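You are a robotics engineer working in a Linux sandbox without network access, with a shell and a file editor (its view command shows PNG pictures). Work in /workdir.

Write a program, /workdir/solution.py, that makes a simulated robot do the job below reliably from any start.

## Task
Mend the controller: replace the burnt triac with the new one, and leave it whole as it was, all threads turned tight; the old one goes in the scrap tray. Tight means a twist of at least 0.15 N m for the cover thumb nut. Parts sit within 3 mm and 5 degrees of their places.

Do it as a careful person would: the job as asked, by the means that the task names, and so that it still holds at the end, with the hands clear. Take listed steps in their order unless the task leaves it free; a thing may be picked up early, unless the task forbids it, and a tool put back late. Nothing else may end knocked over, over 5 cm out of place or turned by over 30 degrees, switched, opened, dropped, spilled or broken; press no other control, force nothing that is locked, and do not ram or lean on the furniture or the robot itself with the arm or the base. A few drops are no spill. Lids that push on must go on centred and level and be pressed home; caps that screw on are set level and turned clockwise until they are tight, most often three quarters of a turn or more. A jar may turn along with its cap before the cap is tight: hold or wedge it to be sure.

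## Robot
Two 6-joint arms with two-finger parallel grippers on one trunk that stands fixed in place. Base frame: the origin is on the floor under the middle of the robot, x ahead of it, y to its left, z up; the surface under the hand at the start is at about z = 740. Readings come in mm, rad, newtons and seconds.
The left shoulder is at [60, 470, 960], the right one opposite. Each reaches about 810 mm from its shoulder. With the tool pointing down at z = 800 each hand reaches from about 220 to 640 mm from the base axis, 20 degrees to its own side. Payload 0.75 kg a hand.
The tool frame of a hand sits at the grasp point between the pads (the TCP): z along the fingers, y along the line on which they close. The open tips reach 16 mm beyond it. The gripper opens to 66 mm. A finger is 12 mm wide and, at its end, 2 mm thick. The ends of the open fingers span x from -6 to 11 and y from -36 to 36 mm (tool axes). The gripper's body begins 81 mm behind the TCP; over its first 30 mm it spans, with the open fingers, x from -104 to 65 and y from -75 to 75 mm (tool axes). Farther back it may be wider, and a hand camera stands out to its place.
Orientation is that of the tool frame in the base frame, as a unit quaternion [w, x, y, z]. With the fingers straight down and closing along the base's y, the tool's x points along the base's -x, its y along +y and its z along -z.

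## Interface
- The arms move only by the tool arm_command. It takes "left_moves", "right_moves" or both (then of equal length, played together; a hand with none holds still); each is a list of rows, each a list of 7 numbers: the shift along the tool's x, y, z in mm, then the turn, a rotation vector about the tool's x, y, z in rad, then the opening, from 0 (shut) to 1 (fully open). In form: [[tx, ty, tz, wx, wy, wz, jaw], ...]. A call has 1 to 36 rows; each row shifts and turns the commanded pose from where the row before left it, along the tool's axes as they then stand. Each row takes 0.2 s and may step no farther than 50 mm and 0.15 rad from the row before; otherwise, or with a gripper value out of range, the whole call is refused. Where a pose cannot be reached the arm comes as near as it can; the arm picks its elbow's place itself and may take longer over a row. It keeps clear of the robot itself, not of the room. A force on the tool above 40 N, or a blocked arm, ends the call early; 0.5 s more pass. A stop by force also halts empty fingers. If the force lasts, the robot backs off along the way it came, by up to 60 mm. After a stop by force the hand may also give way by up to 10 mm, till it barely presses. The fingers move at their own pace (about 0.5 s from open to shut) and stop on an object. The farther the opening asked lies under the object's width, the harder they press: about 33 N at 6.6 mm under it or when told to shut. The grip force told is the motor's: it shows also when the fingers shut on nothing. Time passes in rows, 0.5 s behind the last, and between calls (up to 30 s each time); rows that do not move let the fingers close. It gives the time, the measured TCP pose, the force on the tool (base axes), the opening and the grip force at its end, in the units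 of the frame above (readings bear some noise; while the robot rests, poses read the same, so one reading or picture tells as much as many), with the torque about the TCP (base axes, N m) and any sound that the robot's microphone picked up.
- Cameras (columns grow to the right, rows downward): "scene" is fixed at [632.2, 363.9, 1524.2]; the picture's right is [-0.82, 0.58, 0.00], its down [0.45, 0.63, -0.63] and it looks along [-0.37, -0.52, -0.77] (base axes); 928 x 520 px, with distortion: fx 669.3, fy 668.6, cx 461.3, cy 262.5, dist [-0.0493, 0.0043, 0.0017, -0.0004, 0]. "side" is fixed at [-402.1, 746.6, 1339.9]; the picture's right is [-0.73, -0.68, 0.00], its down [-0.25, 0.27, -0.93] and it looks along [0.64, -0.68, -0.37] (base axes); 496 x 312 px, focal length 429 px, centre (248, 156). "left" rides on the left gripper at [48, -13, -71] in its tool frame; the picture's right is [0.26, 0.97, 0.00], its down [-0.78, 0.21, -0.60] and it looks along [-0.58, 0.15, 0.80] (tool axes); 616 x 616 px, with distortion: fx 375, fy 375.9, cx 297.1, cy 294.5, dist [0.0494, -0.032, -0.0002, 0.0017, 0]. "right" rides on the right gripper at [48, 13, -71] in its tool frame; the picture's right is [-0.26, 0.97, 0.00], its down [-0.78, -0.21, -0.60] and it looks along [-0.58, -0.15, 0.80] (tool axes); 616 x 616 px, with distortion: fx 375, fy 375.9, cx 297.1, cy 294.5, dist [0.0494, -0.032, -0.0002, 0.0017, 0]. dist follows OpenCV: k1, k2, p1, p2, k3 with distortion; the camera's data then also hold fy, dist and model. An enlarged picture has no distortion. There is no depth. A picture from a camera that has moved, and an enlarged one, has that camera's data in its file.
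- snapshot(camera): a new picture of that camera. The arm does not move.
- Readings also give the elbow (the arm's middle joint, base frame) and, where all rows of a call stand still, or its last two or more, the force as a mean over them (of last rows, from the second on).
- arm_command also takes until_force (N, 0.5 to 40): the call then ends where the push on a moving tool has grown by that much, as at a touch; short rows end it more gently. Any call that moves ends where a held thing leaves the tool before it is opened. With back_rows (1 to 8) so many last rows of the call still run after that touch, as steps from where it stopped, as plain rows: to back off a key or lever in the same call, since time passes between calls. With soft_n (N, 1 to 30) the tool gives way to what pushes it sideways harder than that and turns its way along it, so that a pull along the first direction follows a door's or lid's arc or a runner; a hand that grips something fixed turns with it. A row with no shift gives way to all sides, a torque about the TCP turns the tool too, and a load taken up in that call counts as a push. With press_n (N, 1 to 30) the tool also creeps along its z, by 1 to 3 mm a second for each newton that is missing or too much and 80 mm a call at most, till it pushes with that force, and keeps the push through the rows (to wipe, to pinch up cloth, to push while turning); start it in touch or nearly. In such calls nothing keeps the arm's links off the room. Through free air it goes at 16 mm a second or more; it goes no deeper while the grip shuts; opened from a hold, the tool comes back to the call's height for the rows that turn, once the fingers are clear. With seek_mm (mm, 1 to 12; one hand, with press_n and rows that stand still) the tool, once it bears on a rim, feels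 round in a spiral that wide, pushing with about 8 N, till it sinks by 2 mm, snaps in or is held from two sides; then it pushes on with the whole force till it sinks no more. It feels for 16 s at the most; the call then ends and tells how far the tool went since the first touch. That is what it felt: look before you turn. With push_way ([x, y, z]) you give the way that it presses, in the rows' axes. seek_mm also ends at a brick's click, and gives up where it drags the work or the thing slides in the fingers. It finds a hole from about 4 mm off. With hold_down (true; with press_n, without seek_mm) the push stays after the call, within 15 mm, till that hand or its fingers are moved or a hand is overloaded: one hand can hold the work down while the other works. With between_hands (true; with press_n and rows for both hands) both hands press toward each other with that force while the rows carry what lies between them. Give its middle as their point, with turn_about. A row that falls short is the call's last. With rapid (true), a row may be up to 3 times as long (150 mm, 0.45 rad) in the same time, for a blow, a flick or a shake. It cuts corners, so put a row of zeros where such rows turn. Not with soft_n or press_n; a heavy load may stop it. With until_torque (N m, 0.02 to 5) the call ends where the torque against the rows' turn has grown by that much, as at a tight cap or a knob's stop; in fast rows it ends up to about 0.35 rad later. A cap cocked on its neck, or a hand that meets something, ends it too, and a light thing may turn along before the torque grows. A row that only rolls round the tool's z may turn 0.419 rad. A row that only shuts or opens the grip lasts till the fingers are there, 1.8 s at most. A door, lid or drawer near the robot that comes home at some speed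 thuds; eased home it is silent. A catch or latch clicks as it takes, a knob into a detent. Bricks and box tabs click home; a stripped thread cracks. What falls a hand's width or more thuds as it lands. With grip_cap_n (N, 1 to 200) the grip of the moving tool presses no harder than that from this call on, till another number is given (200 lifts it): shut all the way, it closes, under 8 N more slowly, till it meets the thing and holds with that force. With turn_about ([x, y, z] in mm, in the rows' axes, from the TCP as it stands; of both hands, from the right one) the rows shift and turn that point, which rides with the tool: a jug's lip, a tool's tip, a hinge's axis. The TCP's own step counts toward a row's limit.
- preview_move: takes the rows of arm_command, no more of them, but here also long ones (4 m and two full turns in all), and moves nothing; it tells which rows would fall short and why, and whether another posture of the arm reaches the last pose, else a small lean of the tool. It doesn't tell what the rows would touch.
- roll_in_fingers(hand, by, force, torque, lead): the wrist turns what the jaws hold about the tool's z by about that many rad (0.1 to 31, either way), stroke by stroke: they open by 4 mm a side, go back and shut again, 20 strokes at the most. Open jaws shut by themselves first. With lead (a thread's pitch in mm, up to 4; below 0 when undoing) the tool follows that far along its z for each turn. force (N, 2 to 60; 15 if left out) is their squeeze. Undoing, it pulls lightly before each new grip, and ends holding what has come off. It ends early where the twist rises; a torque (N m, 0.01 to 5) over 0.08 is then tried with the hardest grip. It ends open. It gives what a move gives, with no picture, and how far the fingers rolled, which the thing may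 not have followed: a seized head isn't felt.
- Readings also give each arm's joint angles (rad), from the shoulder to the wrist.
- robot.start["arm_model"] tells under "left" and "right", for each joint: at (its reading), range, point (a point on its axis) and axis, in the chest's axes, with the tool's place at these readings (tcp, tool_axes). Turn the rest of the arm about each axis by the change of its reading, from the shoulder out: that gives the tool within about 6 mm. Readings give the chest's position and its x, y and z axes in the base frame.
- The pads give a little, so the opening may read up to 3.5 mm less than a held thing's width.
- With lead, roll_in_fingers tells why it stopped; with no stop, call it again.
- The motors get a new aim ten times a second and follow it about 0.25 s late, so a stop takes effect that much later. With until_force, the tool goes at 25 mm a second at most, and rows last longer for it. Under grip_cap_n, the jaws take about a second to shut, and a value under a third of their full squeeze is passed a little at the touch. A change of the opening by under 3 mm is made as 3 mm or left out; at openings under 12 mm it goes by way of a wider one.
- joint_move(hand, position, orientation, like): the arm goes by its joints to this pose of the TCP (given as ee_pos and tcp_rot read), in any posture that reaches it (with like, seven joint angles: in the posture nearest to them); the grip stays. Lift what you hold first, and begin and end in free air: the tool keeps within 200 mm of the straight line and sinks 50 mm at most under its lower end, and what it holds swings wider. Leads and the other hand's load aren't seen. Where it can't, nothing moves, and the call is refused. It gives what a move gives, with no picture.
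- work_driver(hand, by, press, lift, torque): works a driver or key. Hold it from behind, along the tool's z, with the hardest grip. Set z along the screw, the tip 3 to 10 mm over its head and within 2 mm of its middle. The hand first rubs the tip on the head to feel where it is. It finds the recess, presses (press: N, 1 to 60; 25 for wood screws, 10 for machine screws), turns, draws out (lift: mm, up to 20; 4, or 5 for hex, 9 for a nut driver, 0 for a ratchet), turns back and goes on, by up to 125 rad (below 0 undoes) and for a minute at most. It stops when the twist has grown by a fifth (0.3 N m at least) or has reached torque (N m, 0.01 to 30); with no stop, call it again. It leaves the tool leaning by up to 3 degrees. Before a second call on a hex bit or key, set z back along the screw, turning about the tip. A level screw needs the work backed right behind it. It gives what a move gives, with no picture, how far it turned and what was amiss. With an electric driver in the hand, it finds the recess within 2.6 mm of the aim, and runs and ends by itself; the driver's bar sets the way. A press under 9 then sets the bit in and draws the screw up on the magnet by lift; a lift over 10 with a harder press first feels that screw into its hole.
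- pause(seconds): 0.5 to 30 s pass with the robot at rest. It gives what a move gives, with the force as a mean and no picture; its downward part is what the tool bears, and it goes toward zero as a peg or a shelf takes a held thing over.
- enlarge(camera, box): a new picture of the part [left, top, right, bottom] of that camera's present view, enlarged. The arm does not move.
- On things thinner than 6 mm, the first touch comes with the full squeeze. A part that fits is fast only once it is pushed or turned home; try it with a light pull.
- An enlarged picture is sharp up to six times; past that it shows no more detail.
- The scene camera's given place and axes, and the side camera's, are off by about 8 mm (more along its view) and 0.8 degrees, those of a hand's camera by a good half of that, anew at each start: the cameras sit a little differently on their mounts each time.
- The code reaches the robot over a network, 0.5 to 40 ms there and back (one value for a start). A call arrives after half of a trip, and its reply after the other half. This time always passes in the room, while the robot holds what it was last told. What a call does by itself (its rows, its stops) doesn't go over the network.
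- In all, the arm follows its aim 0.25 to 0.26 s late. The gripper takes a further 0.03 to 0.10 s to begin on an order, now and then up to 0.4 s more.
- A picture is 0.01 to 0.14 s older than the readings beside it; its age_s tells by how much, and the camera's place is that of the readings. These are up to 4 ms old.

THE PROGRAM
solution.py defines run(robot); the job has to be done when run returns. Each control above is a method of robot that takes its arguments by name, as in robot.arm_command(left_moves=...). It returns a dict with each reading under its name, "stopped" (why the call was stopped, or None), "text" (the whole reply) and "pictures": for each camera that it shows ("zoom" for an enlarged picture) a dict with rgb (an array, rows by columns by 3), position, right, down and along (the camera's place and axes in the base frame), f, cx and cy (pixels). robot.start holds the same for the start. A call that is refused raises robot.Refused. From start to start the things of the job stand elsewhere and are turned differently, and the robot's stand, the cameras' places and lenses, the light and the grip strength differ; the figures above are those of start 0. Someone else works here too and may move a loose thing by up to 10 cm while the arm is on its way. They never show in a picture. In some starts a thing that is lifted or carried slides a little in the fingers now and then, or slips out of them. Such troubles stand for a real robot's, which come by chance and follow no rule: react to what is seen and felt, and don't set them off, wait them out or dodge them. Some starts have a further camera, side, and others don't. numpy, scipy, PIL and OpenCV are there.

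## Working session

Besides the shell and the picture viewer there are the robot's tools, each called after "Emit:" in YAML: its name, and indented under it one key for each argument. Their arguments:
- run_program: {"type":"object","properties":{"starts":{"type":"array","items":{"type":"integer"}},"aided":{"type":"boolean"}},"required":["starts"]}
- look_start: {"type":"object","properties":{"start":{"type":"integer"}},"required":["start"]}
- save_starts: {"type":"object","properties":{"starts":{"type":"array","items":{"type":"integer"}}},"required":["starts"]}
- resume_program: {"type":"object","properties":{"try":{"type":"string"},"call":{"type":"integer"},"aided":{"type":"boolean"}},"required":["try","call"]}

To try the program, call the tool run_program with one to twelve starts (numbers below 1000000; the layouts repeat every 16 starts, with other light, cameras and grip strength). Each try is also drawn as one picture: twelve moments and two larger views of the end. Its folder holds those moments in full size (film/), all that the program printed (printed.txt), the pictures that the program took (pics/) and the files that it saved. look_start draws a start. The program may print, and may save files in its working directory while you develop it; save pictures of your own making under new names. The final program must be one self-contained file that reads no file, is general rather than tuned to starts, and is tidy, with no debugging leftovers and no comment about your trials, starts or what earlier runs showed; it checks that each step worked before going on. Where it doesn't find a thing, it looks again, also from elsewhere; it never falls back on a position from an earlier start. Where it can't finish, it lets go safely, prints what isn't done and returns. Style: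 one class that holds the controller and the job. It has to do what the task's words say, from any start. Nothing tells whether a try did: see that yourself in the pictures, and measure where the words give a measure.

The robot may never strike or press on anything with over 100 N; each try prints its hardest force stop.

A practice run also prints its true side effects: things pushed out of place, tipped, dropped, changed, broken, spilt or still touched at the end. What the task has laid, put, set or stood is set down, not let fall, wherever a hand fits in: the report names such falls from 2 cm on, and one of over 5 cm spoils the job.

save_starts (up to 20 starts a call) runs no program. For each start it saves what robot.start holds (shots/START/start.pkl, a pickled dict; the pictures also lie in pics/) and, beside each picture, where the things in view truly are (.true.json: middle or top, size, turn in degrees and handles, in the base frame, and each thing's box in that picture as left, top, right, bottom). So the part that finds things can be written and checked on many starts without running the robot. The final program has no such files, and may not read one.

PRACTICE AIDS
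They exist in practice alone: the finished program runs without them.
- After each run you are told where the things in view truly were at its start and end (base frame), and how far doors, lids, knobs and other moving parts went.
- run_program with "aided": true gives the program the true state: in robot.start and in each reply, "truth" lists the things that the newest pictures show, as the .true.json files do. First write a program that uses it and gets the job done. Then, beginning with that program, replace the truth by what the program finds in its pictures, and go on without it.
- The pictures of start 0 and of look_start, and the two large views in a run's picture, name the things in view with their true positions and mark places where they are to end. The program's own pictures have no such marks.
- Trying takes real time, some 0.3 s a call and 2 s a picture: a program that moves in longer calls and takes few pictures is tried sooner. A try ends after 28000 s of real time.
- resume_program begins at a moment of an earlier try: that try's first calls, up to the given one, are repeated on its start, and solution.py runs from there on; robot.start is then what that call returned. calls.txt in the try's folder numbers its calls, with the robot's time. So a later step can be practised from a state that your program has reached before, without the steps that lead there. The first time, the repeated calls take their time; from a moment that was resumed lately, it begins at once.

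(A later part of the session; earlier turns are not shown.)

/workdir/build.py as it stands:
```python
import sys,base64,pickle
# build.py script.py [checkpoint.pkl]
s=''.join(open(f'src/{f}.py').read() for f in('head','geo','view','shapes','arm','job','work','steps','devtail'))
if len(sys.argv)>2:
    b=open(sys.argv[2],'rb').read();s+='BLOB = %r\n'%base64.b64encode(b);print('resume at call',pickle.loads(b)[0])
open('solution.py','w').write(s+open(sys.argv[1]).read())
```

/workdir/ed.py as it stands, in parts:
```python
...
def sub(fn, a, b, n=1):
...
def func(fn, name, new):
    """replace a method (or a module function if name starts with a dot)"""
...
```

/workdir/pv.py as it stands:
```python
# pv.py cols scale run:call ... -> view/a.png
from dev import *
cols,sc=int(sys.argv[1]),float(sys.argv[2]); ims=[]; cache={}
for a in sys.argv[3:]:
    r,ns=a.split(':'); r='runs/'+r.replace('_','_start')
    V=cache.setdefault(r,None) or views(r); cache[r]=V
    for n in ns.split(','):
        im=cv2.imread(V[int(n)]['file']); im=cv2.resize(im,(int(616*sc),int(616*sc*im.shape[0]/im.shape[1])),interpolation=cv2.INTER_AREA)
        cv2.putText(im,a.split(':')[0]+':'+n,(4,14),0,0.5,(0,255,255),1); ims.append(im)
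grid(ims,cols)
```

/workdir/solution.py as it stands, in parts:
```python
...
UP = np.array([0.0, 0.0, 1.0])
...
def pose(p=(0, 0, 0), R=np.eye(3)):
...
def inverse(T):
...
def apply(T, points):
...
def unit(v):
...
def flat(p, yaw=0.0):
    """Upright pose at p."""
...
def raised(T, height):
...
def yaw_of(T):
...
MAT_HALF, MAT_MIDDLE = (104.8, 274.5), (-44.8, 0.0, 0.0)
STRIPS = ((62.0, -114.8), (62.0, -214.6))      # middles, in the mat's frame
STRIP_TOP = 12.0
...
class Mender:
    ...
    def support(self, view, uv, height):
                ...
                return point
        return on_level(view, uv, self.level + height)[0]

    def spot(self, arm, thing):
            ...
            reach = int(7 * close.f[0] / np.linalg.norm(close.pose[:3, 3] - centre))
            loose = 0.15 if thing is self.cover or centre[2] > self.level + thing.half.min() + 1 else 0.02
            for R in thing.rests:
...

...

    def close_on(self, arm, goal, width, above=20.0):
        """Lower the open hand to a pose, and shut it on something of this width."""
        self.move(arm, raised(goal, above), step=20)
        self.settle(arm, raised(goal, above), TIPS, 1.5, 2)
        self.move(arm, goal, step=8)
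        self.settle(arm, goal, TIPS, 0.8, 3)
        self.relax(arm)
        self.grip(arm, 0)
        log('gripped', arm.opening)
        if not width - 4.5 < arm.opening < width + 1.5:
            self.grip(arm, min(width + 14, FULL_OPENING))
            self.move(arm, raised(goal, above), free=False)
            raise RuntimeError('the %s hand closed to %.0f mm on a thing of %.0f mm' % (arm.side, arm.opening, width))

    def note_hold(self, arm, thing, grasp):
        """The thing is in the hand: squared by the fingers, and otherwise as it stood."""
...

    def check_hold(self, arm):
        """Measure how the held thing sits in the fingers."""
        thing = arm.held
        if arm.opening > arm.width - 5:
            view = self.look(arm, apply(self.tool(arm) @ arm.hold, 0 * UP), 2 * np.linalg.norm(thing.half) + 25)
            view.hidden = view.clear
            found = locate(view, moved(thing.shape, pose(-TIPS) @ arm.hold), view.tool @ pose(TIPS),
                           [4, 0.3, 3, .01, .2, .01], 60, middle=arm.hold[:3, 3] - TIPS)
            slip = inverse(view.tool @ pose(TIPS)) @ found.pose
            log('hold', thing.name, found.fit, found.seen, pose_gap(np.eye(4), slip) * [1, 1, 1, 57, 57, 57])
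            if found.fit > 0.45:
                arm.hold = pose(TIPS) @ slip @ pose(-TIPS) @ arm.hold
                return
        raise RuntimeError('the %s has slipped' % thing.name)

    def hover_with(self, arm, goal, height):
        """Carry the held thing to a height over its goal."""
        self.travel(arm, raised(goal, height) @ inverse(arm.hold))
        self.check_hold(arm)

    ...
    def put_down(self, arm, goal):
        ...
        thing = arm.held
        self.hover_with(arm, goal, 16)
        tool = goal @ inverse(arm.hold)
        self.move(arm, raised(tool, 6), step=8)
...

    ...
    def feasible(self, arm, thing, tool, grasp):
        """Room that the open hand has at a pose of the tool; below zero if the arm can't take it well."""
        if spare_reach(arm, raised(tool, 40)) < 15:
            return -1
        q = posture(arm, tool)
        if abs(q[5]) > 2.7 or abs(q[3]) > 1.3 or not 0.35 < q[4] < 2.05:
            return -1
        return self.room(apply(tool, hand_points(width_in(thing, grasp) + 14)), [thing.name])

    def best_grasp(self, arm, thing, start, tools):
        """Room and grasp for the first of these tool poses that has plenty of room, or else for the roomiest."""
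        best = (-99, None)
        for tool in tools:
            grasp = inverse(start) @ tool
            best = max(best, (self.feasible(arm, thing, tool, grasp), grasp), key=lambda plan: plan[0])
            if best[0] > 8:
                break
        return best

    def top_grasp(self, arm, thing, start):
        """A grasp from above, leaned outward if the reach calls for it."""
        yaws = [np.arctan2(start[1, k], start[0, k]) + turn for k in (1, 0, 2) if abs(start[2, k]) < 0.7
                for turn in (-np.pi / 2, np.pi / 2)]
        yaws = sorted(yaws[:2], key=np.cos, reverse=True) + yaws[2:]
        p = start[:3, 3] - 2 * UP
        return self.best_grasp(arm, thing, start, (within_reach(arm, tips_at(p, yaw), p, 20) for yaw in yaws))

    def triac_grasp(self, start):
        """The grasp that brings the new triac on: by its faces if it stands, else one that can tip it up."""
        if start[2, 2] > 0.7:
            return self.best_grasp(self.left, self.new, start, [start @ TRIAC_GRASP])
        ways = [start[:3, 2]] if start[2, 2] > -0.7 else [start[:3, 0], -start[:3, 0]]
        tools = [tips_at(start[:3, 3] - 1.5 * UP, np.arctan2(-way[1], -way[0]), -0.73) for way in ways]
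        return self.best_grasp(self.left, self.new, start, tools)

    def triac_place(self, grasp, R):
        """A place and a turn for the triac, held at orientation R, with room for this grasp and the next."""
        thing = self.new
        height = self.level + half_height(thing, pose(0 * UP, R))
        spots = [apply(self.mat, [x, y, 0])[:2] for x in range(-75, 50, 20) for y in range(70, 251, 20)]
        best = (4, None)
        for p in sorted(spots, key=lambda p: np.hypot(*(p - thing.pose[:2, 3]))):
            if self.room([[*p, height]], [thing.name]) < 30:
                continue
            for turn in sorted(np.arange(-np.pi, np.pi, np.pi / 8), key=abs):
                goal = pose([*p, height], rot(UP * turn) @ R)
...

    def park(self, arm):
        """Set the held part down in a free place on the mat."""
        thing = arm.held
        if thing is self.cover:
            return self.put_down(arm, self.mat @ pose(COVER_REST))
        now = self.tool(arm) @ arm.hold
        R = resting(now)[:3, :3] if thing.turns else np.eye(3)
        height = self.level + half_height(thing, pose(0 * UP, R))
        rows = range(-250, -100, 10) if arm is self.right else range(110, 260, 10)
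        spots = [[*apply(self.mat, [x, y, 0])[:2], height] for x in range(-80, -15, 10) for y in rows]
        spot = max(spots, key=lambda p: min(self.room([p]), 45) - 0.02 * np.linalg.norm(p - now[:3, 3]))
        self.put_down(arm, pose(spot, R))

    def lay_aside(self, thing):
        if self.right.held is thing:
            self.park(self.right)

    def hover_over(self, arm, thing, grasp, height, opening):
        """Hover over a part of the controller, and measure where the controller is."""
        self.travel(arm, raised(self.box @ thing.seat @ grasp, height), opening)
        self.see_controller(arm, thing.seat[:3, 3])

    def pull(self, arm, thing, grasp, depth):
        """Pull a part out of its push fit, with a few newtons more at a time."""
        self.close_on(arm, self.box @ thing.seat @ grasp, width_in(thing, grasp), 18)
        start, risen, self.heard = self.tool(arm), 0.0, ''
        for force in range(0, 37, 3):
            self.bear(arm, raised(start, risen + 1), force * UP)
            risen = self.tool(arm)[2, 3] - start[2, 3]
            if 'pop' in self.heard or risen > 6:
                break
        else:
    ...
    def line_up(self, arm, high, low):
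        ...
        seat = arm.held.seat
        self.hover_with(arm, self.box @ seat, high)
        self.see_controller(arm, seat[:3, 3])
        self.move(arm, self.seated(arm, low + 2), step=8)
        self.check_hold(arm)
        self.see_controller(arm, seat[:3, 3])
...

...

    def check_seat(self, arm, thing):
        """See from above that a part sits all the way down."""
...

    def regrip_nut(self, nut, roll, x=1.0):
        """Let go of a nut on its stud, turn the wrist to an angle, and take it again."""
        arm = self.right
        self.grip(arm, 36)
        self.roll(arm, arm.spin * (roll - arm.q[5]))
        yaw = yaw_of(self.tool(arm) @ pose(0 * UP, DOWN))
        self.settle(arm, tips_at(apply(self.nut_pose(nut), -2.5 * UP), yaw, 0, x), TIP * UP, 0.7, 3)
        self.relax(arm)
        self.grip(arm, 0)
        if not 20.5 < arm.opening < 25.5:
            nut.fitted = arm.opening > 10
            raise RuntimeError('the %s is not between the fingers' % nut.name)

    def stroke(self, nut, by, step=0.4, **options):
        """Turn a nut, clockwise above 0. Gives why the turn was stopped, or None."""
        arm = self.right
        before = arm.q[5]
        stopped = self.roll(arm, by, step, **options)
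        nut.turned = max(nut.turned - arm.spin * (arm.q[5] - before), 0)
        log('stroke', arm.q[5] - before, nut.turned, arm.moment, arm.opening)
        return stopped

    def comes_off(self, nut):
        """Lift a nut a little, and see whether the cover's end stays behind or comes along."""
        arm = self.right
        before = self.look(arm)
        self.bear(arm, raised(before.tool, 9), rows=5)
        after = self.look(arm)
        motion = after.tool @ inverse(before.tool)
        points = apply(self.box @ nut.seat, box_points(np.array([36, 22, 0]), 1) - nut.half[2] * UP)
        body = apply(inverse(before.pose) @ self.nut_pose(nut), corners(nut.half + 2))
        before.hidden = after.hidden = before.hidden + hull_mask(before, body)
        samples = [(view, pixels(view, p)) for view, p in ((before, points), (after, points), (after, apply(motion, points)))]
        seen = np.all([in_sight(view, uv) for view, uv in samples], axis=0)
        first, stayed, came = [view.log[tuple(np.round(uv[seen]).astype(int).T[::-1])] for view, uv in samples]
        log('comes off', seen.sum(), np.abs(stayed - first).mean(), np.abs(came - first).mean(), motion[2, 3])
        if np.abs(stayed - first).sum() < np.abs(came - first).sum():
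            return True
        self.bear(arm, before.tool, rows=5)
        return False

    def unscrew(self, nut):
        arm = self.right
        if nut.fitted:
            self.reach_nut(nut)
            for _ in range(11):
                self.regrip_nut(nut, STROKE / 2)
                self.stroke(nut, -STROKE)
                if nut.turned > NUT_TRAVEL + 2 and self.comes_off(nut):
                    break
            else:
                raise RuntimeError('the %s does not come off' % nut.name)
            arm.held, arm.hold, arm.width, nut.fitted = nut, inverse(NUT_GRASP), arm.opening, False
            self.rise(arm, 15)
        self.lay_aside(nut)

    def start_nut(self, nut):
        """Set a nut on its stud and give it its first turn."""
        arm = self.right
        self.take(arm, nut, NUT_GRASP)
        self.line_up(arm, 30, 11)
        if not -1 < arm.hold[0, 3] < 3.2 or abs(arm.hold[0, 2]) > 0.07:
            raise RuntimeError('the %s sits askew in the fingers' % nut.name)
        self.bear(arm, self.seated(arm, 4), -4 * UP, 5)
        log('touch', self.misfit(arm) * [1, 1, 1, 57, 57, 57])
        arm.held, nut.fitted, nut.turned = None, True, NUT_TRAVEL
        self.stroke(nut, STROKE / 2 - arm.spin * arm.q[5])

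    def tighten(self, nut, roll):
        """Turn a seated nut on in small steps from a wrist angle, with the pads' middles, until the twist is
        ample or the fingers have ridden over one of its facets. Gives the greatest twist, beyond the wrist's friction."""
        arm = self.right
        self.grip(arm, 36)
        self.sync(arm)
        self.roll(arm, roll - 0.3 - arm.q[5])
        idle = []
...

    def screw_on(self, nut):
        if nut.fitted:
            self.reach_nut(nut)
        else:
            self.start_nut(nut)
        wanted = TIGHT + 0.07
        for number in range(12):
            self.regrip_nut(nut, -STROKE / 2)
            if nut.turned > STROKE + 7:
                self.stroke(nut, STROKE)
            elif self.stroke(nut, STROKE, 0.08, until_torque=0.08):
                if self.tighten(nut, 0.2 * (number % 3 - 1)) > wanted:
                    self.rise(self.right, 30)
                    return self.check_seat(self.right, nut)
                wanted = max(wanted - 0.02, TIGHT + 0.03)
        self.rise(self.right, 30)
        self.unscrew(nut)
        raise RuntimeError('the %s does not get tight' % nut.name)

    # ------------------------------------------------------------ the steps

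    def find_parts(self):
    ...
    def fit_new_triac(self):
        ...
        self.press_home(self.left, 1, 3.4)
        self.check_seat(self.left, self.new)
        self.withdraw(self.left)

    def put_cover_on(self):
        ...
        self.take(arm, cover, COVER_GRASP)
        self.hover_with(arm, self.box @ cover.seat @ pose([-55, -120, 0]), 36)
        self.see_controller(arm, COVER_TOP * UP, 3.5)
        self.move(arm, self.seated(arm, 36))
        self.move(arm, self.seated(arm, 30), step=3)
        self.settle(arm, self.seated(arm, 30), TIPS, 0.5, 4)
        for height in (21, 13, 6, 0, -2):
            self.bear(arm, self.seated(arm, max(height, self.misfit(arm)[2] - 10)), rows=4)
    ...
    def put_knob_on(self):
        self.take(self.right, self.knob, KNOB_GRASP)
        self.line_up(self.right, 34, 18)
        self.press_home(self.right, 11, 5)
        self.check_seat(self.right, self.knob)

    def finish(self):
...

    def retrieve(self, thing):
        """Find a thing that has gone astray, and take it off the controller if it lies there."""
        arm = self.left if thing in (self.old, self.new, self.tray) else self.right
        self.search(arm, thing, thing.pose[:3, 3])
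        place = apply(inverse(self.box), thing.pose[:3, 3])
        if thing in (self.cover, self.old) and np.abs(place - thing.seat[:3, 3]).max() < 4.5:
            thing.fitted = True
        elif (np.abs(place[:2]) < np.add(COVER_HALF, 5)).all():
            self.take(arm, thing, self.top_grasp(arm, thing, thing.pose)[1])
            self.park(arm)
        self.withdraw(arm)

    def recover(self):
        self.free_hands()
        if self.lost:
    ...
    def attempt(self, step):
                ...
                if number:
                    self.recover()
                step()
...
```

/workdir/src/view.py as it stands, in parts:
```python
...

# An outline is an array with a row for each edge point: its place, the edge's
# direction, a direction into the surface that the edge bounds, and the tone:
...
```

View /workdir/view/a.png

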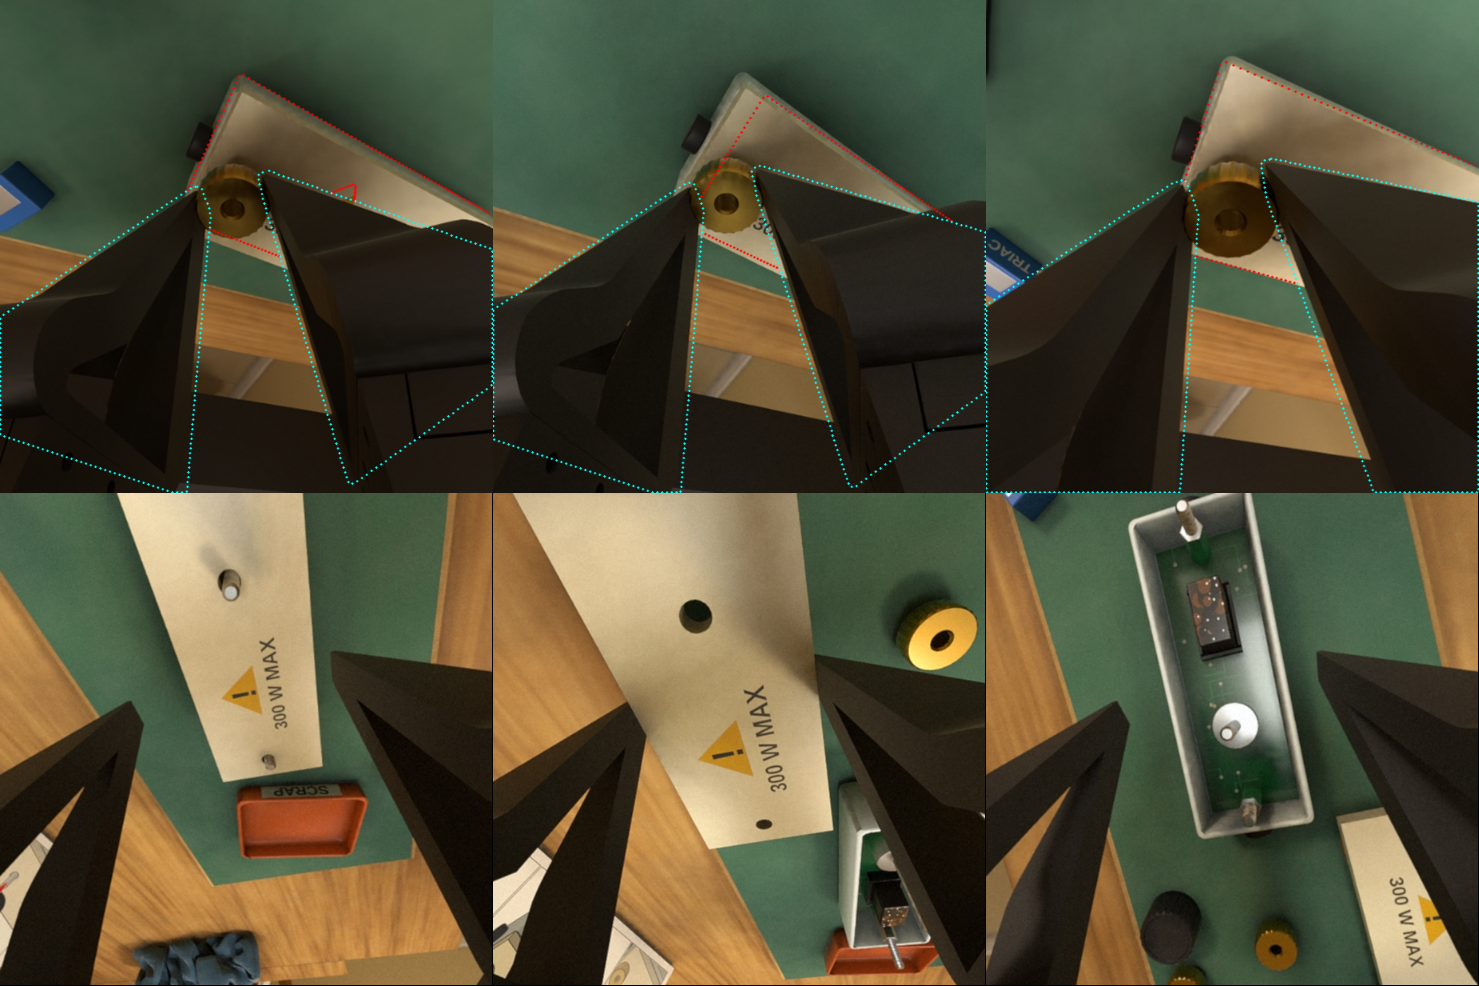

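```bash
cd /workdir
python3 - <<'EOF'
import sys; sys.path.insert(0,'/workdir')
from ed import *
# --- holds
func('work','check_hold','''
    def check_hold(self, arm):
        """Measure how the held thing sits in the fingers. Tells whether that could be made out."""
        thing = arm.held
        view = self.look(arm, apply(self.tool(arm) @ arm.hold, 0 * UP), 2 * np.linalg.norm(thing.half) + 25)
        view.hidden = view.clear
        found = locate(view, moved(thing.shape, pose(-TIPS) @ arm.hold), view.tool @ pose(TIPS),
                       [4, 0.3, 3, .01, .2, .01], 60, (0, -0.2, 0.2)[:1], middle=arm.hold[:3, 3] - TIPS)
        slip = inverse(view.tool @ pose(TIPS)) @ found.pose
        log('hold', thing.name, found.fit, found.seen, pose_gap(np.eye(4), slip) * [1, 1, 1, 57, 57, 57])
        if found.fit > 0.55:
            arm.hold = pose(TIPS) @ slip @ pose(-TIPS) @ arm.hold
        return found.fit > 0.55

    def confirm_hold(self, arm):
        if not self.check_hold(arm):
            raise RuntimeError('the %s has shifted in the fingers' % arm.held.name)
'''.replace(" (0, -0.2, 0.2)[:1],",""))
func('work','hover_with','''
    def carry(self, arm, goal, height):
        """Carry the held thing to a height over its goal."""
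        self.travel(arm, raised(goal, height) @ inverse(arm.hold))
''')
sub('work',"        self.hover_with(arm, goal, 16)\n","        self.carry(arm, goal, 16)\n        self.check_hold(arm)\n")
sub('steps',"        self.hover_with(arm, self.box @ seat, high)\n","        self.carry(arm, self.box @ seat, high)\n        self.confirm_hold(arm)\n")
sub('steps',"""        self.move(arm, self.seated(arm, low + 2), step=8)
        self.check_hold(arm)""","""        self.move(arm, self.seated(arm, low + 2), step=8)
        self.confirm_hold(arm)""")
sub('steps',"        self.hover_with(arm, self.box @ cover.seat @ pose([-55, -120, 0]), 36)\n","        self.carry(arm, self.box @ cover.seat @ pose([-55, -120, 0]), 36)\n        self.confirm_hold(arm)\n")
sub('steps',"""        self.move(arm, self.seated(arm, 30), step=3)
""","""        self.move(arm, self.seated(arm, 30), step=3)
        self.confirm_hold(arm)
""")
func('work','close_on','''
    def close_on(self, arm, goal, width, above=20.0):
        """Lower the open hand to a pose, and shut it on something of this width."""
        self.move(arm, raised(goal, above), step=20)
        self.settle(arm, raised(goal, above), TIPS, 1.5, 2)
        self.move(arm, goal, step=8)
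        self.settle(arm, goal, TIPS, 0.8, 3)
        if np.linalg.norm(apply(self.tool(arm), TIPS) - apply(goal, TIPS)) > 5:
            raise RuntimeError('something is in the way of the %s fingers' % arm.side)
        self.relax(arm)
        self.grip(arm, 0)
        log('gripped', arm.opening)
        if not width - 4.5 < arm.opening < width + 1.5:
            raise RuntimeError('the %s hand closed to %.0f mm on a thing of %.0f mm' % (arm.side, arm.opening, width))
''')
func('work','top_grasp','''
    def top_grasp(self, arm, thing, start):
        """A grasp from above, leaned outward if the reach calls for it."""
        yaws = [np.arctan2(start[1, k], start[0, k]) + turn for k in (1, 0, 2) if abs(start[2, k]) < 0.7
                and thing.half[k] < 30 for turn in (-np.pi / 2, np.pi / 2)]
        yaws = sorted(yaws[:2], key=np.cos, reverse=True) + yaws[2:] if thing.turns else ROUND_TURNS
        p = start[:3, 3] - 2 * UP
        return self.best_grasp(arm, thing, start, (within_reach(arm, tips_at(p, yaw), p, 20) for yaw in yaws))

    def fetch(self, thing, grasp):
        """Pick up the knob or a nut from above, turned so that the fingers have room."""
        arm = self.right
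        for _ in range(3):
            p = thing.pose[:3, 3]
            room, tool = self.best_grasp(arm, thing, np.eye(4), [flat(p, yaw) @ grasp for yaw in ROUND_TURNS])
            if room > 1:
                thing.pose = tool @ inverse(grasp)
                return self.take(arm, thing, grasp)
            self.shift(arm, thing)
        raise RuntimeError('the %s lies where it cannot be taken' % thing.name)

    def shift(self, arm, thing):
        """Take a thing from wherever it lies, and set it down in a free place."""
        self.take(arm, thing, self.top_grasp(arm, thing, thing.pose)[1])
        self.park(arm)
''')
open('/workdir/src/arm.py','a').write("ROUND_TURNS = (0, -0.4, 0.4, -0.8, 0.8, -1.2, 1.2, -1.6, 1.6)      # how a grasp on a round thing may be turned\n")
func('work','best_grasp','''
    def best_grasp(self, arm, thing, start, tools):
        """Room and grasp for the first of these tool poses that has plenty of room, or else for the roomiest."""
        best = (-99, None)
        for tool in tools:
            grasp = inverse(start) @ tool
            best = max(best, (self.feasible(arm, thing, tool, grasp), grasp), key=lambda plan: plan[0])
            if best[0] > 8:
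                break
        return best
''')
sub('work',"""        if spare_reach(arm, raised(tool, 40)) < 15:
            return -1
""","""        if spare_reach(arm, raised(tool, 40)) < 15:
            return -50
""")
sub('work',"""not 0.35 < q[4] < 2.05:
            return -1
""","""not 0.35 < q[4] < 2.05:
            return -50
""")
sub('work',"""        return on_level(view, uv, self.level + height)[0]
""","""        point = on_level(view, uv, self.level + height)[0]
        on_board = (np.abs(apply(inverse(self.mat), point)[:2]) < np.add(MAT_HALF, 8)).all()
        return point if on_board else on_level(view, uv, self.level - BOARD_THICK + height)[0]
""")
sub('work',"centre[2] > self.level + thing.half.min() + 1 else 0.02","abs(centre[2] - self.level - thing.half.min()) > 1 else 0.02")
sub('shapes',"STRIPS = (","BOARD_THICK = 11.0                             # the mat's height over the table\nSTRIPS = (")
# --- parking
func('steps','park','''
    def park(self, arm):
        """Set the held part down in a place on the mat that is seen to be free."""
        thing = arm.held
        if thing is self.cover:
            return self.put_down(arm, self.mat @ pose(COVER_REST))
        now = self.tool(arm) @ arm.hold
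        R = resting(now)[:3, :3] if thing.turns else np.eye(3)
        height = half_height(thing, pose(0 * UP, R))
        rows = range(-250, -100, 10) if arm is self.right else range(110, 260, 10)
        spots = [apply(self.mat, [x, y, 0]) for x in range(-75, -15, 10) for y in rows]
        spots.sort(key=lambda p: 0.02 * np.linalg.norm(p - now[:3, 3]) - min(self.room([p + height * UP]), 45))
        for _ in range(3):
            spot = spots[0]
            goal = pose(spot + height * UP, R)
            if self.seems_free(arm, goal):
                break
            spots = [p for p in spots if np.linalg.norm(p - spot) > 55] or spots
        self.put_down(arm, goal)

    def seems_free(self, arm, goal):
        """Carry the held part to just short of a place, and see whether there is only mat round it."""
        back = unit((goal @ inverse(arm.hold))[:3, 0] * [-1, -1, 0])
        self.carry(arm, pose(25 * back) @ goal, 30)
        view = self.look(arm)
        ground = np.vstack([circle([*goal[:2, 3], self.level], radius, ANY)[:, :3] for radius in (8, 16, 24)])
        uv = pixels(view, ground)
        u, v = np.round(uv[in_sight(view, uv)]).astype(int).T
        log('free?', len(u), (~colours(view)[3][v, u]).sum())
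        return (~colours(view)[3][v, u]).sum() < 6
''')
# --- nuts
func('steps','check_seat','')
sub('steps',"        self.check_seat(self.left, self.new)\n","")
sub('steps',"        self.check_seat(self.right, self.knob)\n","")
sub('steps',"self.take(self.right, self.knob, KNOB_GRASP)","self.fetch(self.knob, KNOB_GRASP)")
func('steps','regrip_nut','''
    def regrip_nut(self, nut, roll, x=1.0):
        """Let go of a nut on its stud, turn the wrist to an angle, see where the nut now is, and take it again."""
        arm = self.right
        self.grip(arm, 36)
        self.roll(arm, arm.spin * (roll - arm.q[5]))
        nut.pose = self.nut_pose(nut)
        self.find_again(arm, nut)
        self.box = pose((nut.pose - self.nut_pose(nut))[:3, 3] * [1, 1, 0]) @ self.box
        yaw = yaw_of(self.tool(arm) @ pose(0 * UP, DOWN))
        self.settle(arm, tips_at(apply(self.nut_pose(nut), -2.5 * UP), yaw, 0, x), TIP * UP, 0.7, 3)
        self.relax(arm)
        self.grip(arm, 0)
        self.feel_nut(nut)

    def feel_nut(self, nut):
        if not 20.5 < self.right.opening < 25.5:
            nut.pose, nut.missing = self.nut_pose(nut), True
            raise RuntimeError('the %s is not between the fingers' % nut.name)
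''')
sub('steps',"""        log('stroke', arm.q[5] - before, nut.turned, arm.moment, arm.opening)
""","""        log('stroke', arm.q[5] - before, nut.turned, arm.moment, arm.opening)
        self.feel_nut(nut)
""")
func('steps','comes_off','''
    def comes_off(self, nut):
        """Move the gripped nut up and aside, and see whether the cover stays behind. If it does, the nut is
        in hand. If it comes along, the nut is on its thread, and is set back."""
        arm = self.right
        before = self.look(arm)
        self.bear(arm, raised(before.tool, 7), rows=4)
        self.bear(arm, pose(self.box[:3, :3] @ [-4, 4, 8]) @ before.tool)
        self.feel_nut(nut)
        after = self.look(arm)
        motion = after.tool @ inverse(before.tool)
        points = apply(self.box @ nut.seat, box_points(np.array([36, 22, 0]), 1) - nut.half[2] * UP)
        body = apply(inverse(before.pose) @ self.nut_pose(nut), corners(nut.half + 2))
        before.hidden = after.hidden = cv2.dilate(before.hidden + hull_mask(before, body), np.ones((13, 13)))
        stayed, came = likeness(before, points, after, points), likeness(before, points, after, apply(motion, points))
        log('comes off', stayed, came, (after.tool - before.tool)[:3, 3])
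        if stayed > came:
            arm.held, arm.hold, arm.width, nut.fitted = nut, inverse(NUT_GRASP), arm.opening, False
            self.rise(arm, 12)
        else:
            self.bear(arm, raised(before.tool, 6))
            self.bear(arm, before.tool, rows=4)
        return stayed > came
''')
s=open('/workdir/src/view.py').read()
s=s.replace('''# An outline is an array''','''def likeness(first, points, second, others):
    """How well the detail of one picture at some points (base frame) agrees with that of another, -1 to 1."""
    places = pixels(first, points), pixels(second, others)
    seen = in_sight(first, places[0]) & in_sight(second, places[1])
    samples = []
    for view, uv in zip((first, second), places):
        grey = view.log.mean(2)
        u, v = np.round(uv[seen]).astype(int).T
        samples.append((cv2.GaussianBlur(grey, (0, 0), 2) - cv2.GaussianBlur(grey, (0, 0), 6))[v, u])
    return unit(samples[0]) @ unit(samples[1])


# An outline is an array''')
open('/workdir/src/view.py','w').write(s)
func('steps','unscrew','''
    def unscrew(self, nut):
        arm = self.right
        if nut.fitted:
            self.reach_nut(nut)
            self.regrip_nut(nut, STROKE / 2)
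            for number in range(12):
                if nut.turned > NUT_TRAVEL + 2 and self.comes_off(nut):
                    break
                if number:
                    self.regrip_nut(nut, STROKE / 2)
                self.stroke(nut, -STROKE)
            else:
                raise RuntimeError('the %s does not come off' % nut.name)
        self.lay_aside(nut)
''')
func('steps','start_nut','''
    def start_nut(self, nut):
        """Set the held nut on its stud and turn it, until its thread has caught."""
        arm = self.right
        for _ in range(4):
            self.line_up(arm, 30, 11)
            if not -1.5 < arm.hold[0, 3] < 3.5 or abs(arm.hold[0, 2]) > 0.07:
                raise RuntimeError('the %s sits askew in the fingers' % nut.name)
            for _ in range(3):
                self.bear(arm, self.seated(arm, 4), -4 * UP, 4)
                log('touch', self.misfit(arm) * [1, 1, 1, 57, 57, 57])
                if np.hypot(*self.misfit(arm)[:2]) < 0.9:
                    break
            arm.held, nut.fitted, nut.turned = None, True, NUT_TRAVEL
            self.stroke(nut, STROKE / 2 - arm.spin * arm.q[5])
            if not self.comes_off(nut):
                return
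        raise RuntimeError('the thread of the %s does not catch' % nut.name)
''')
func('steps','screw_on','''
    def screw_on(self, nut):
        if nut.fitted:
            self.reach_nut(nut)
            self.regrip_nut(nut, STROKE / 2)
            self.comes_off(nut)
        else:
            self.fetch(nut, NUT_GRASP)
        if self.right.held:
            self.start_nut(nut)
        wanted = TIGHT + 0.07
        for number in range(12):
            self.regrip_nut(nut, -STROKE / 2)
            if nut.turned > STROKE + 7:
                self.stroke(nut, STROKE)
            elif self.stroke(nut, STROKE, 0.08, until_torque=0.08):
                if self.tighten(nut, 0.2 * (number % 3 - 1)) > wanted:
                    return self.rise(self.right, 30)
                wanted = max(wanted - 0.02, TIGHT + 0.03)
        raise RuntimeError('the %s does not get tight' % nut.name)
''')
func('steps','retrieve','''
    def retrieve(self, thing):
        """Find a thing that has gone astray, and take it off the controller if it lies loose on it."""
        arm = self.left if thing in (self.old, self.new, self.tray) else self.right
        thing.fitted = False
        self.search(arm, thing, thing.pose[:3, 3])
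        place = apply(inverse(self.box), thing.pose[:3, 3])
        if thing in (self.cover, self.old, *self.nuts):
            off = np.abs(place - thing.seat[:3, 3])
            thing.fitted = (off < ([7, 7, 12] if thing in self.nuts else 4.5)).all()
        if not thing.fitted and (np.abs(place[:2]) < np.add(COVER_HALF, 5)).all():
            self.shift(arm, thing)
        self.withdraw(arm)
''')
func('steps','recover','''
    def recover(self, thorough):
        """Free the hands and find what has gone astray; thorough: look over all the loose parts again."""
        self.free_hands()
        if self.lost:
            self.find_controller()
        for thing in self.things:
            loose = not thing.fitted and thing in (self.knob, self.new, *self.nuts)
            if thing.pose is not None and (thing.missing or (thorough and loose)):
                self.retrieve(thing)
''')
sub('steps',"                    self.recover()","                    self.recover(number % 2 == 0)")
EOF
python3 build.py full.py; python3 -c "import ast;ast.parse(open('solution.py').read())"; grep -n "hover_with\|check_seat" src/*.py
```

```text
(no output)
```

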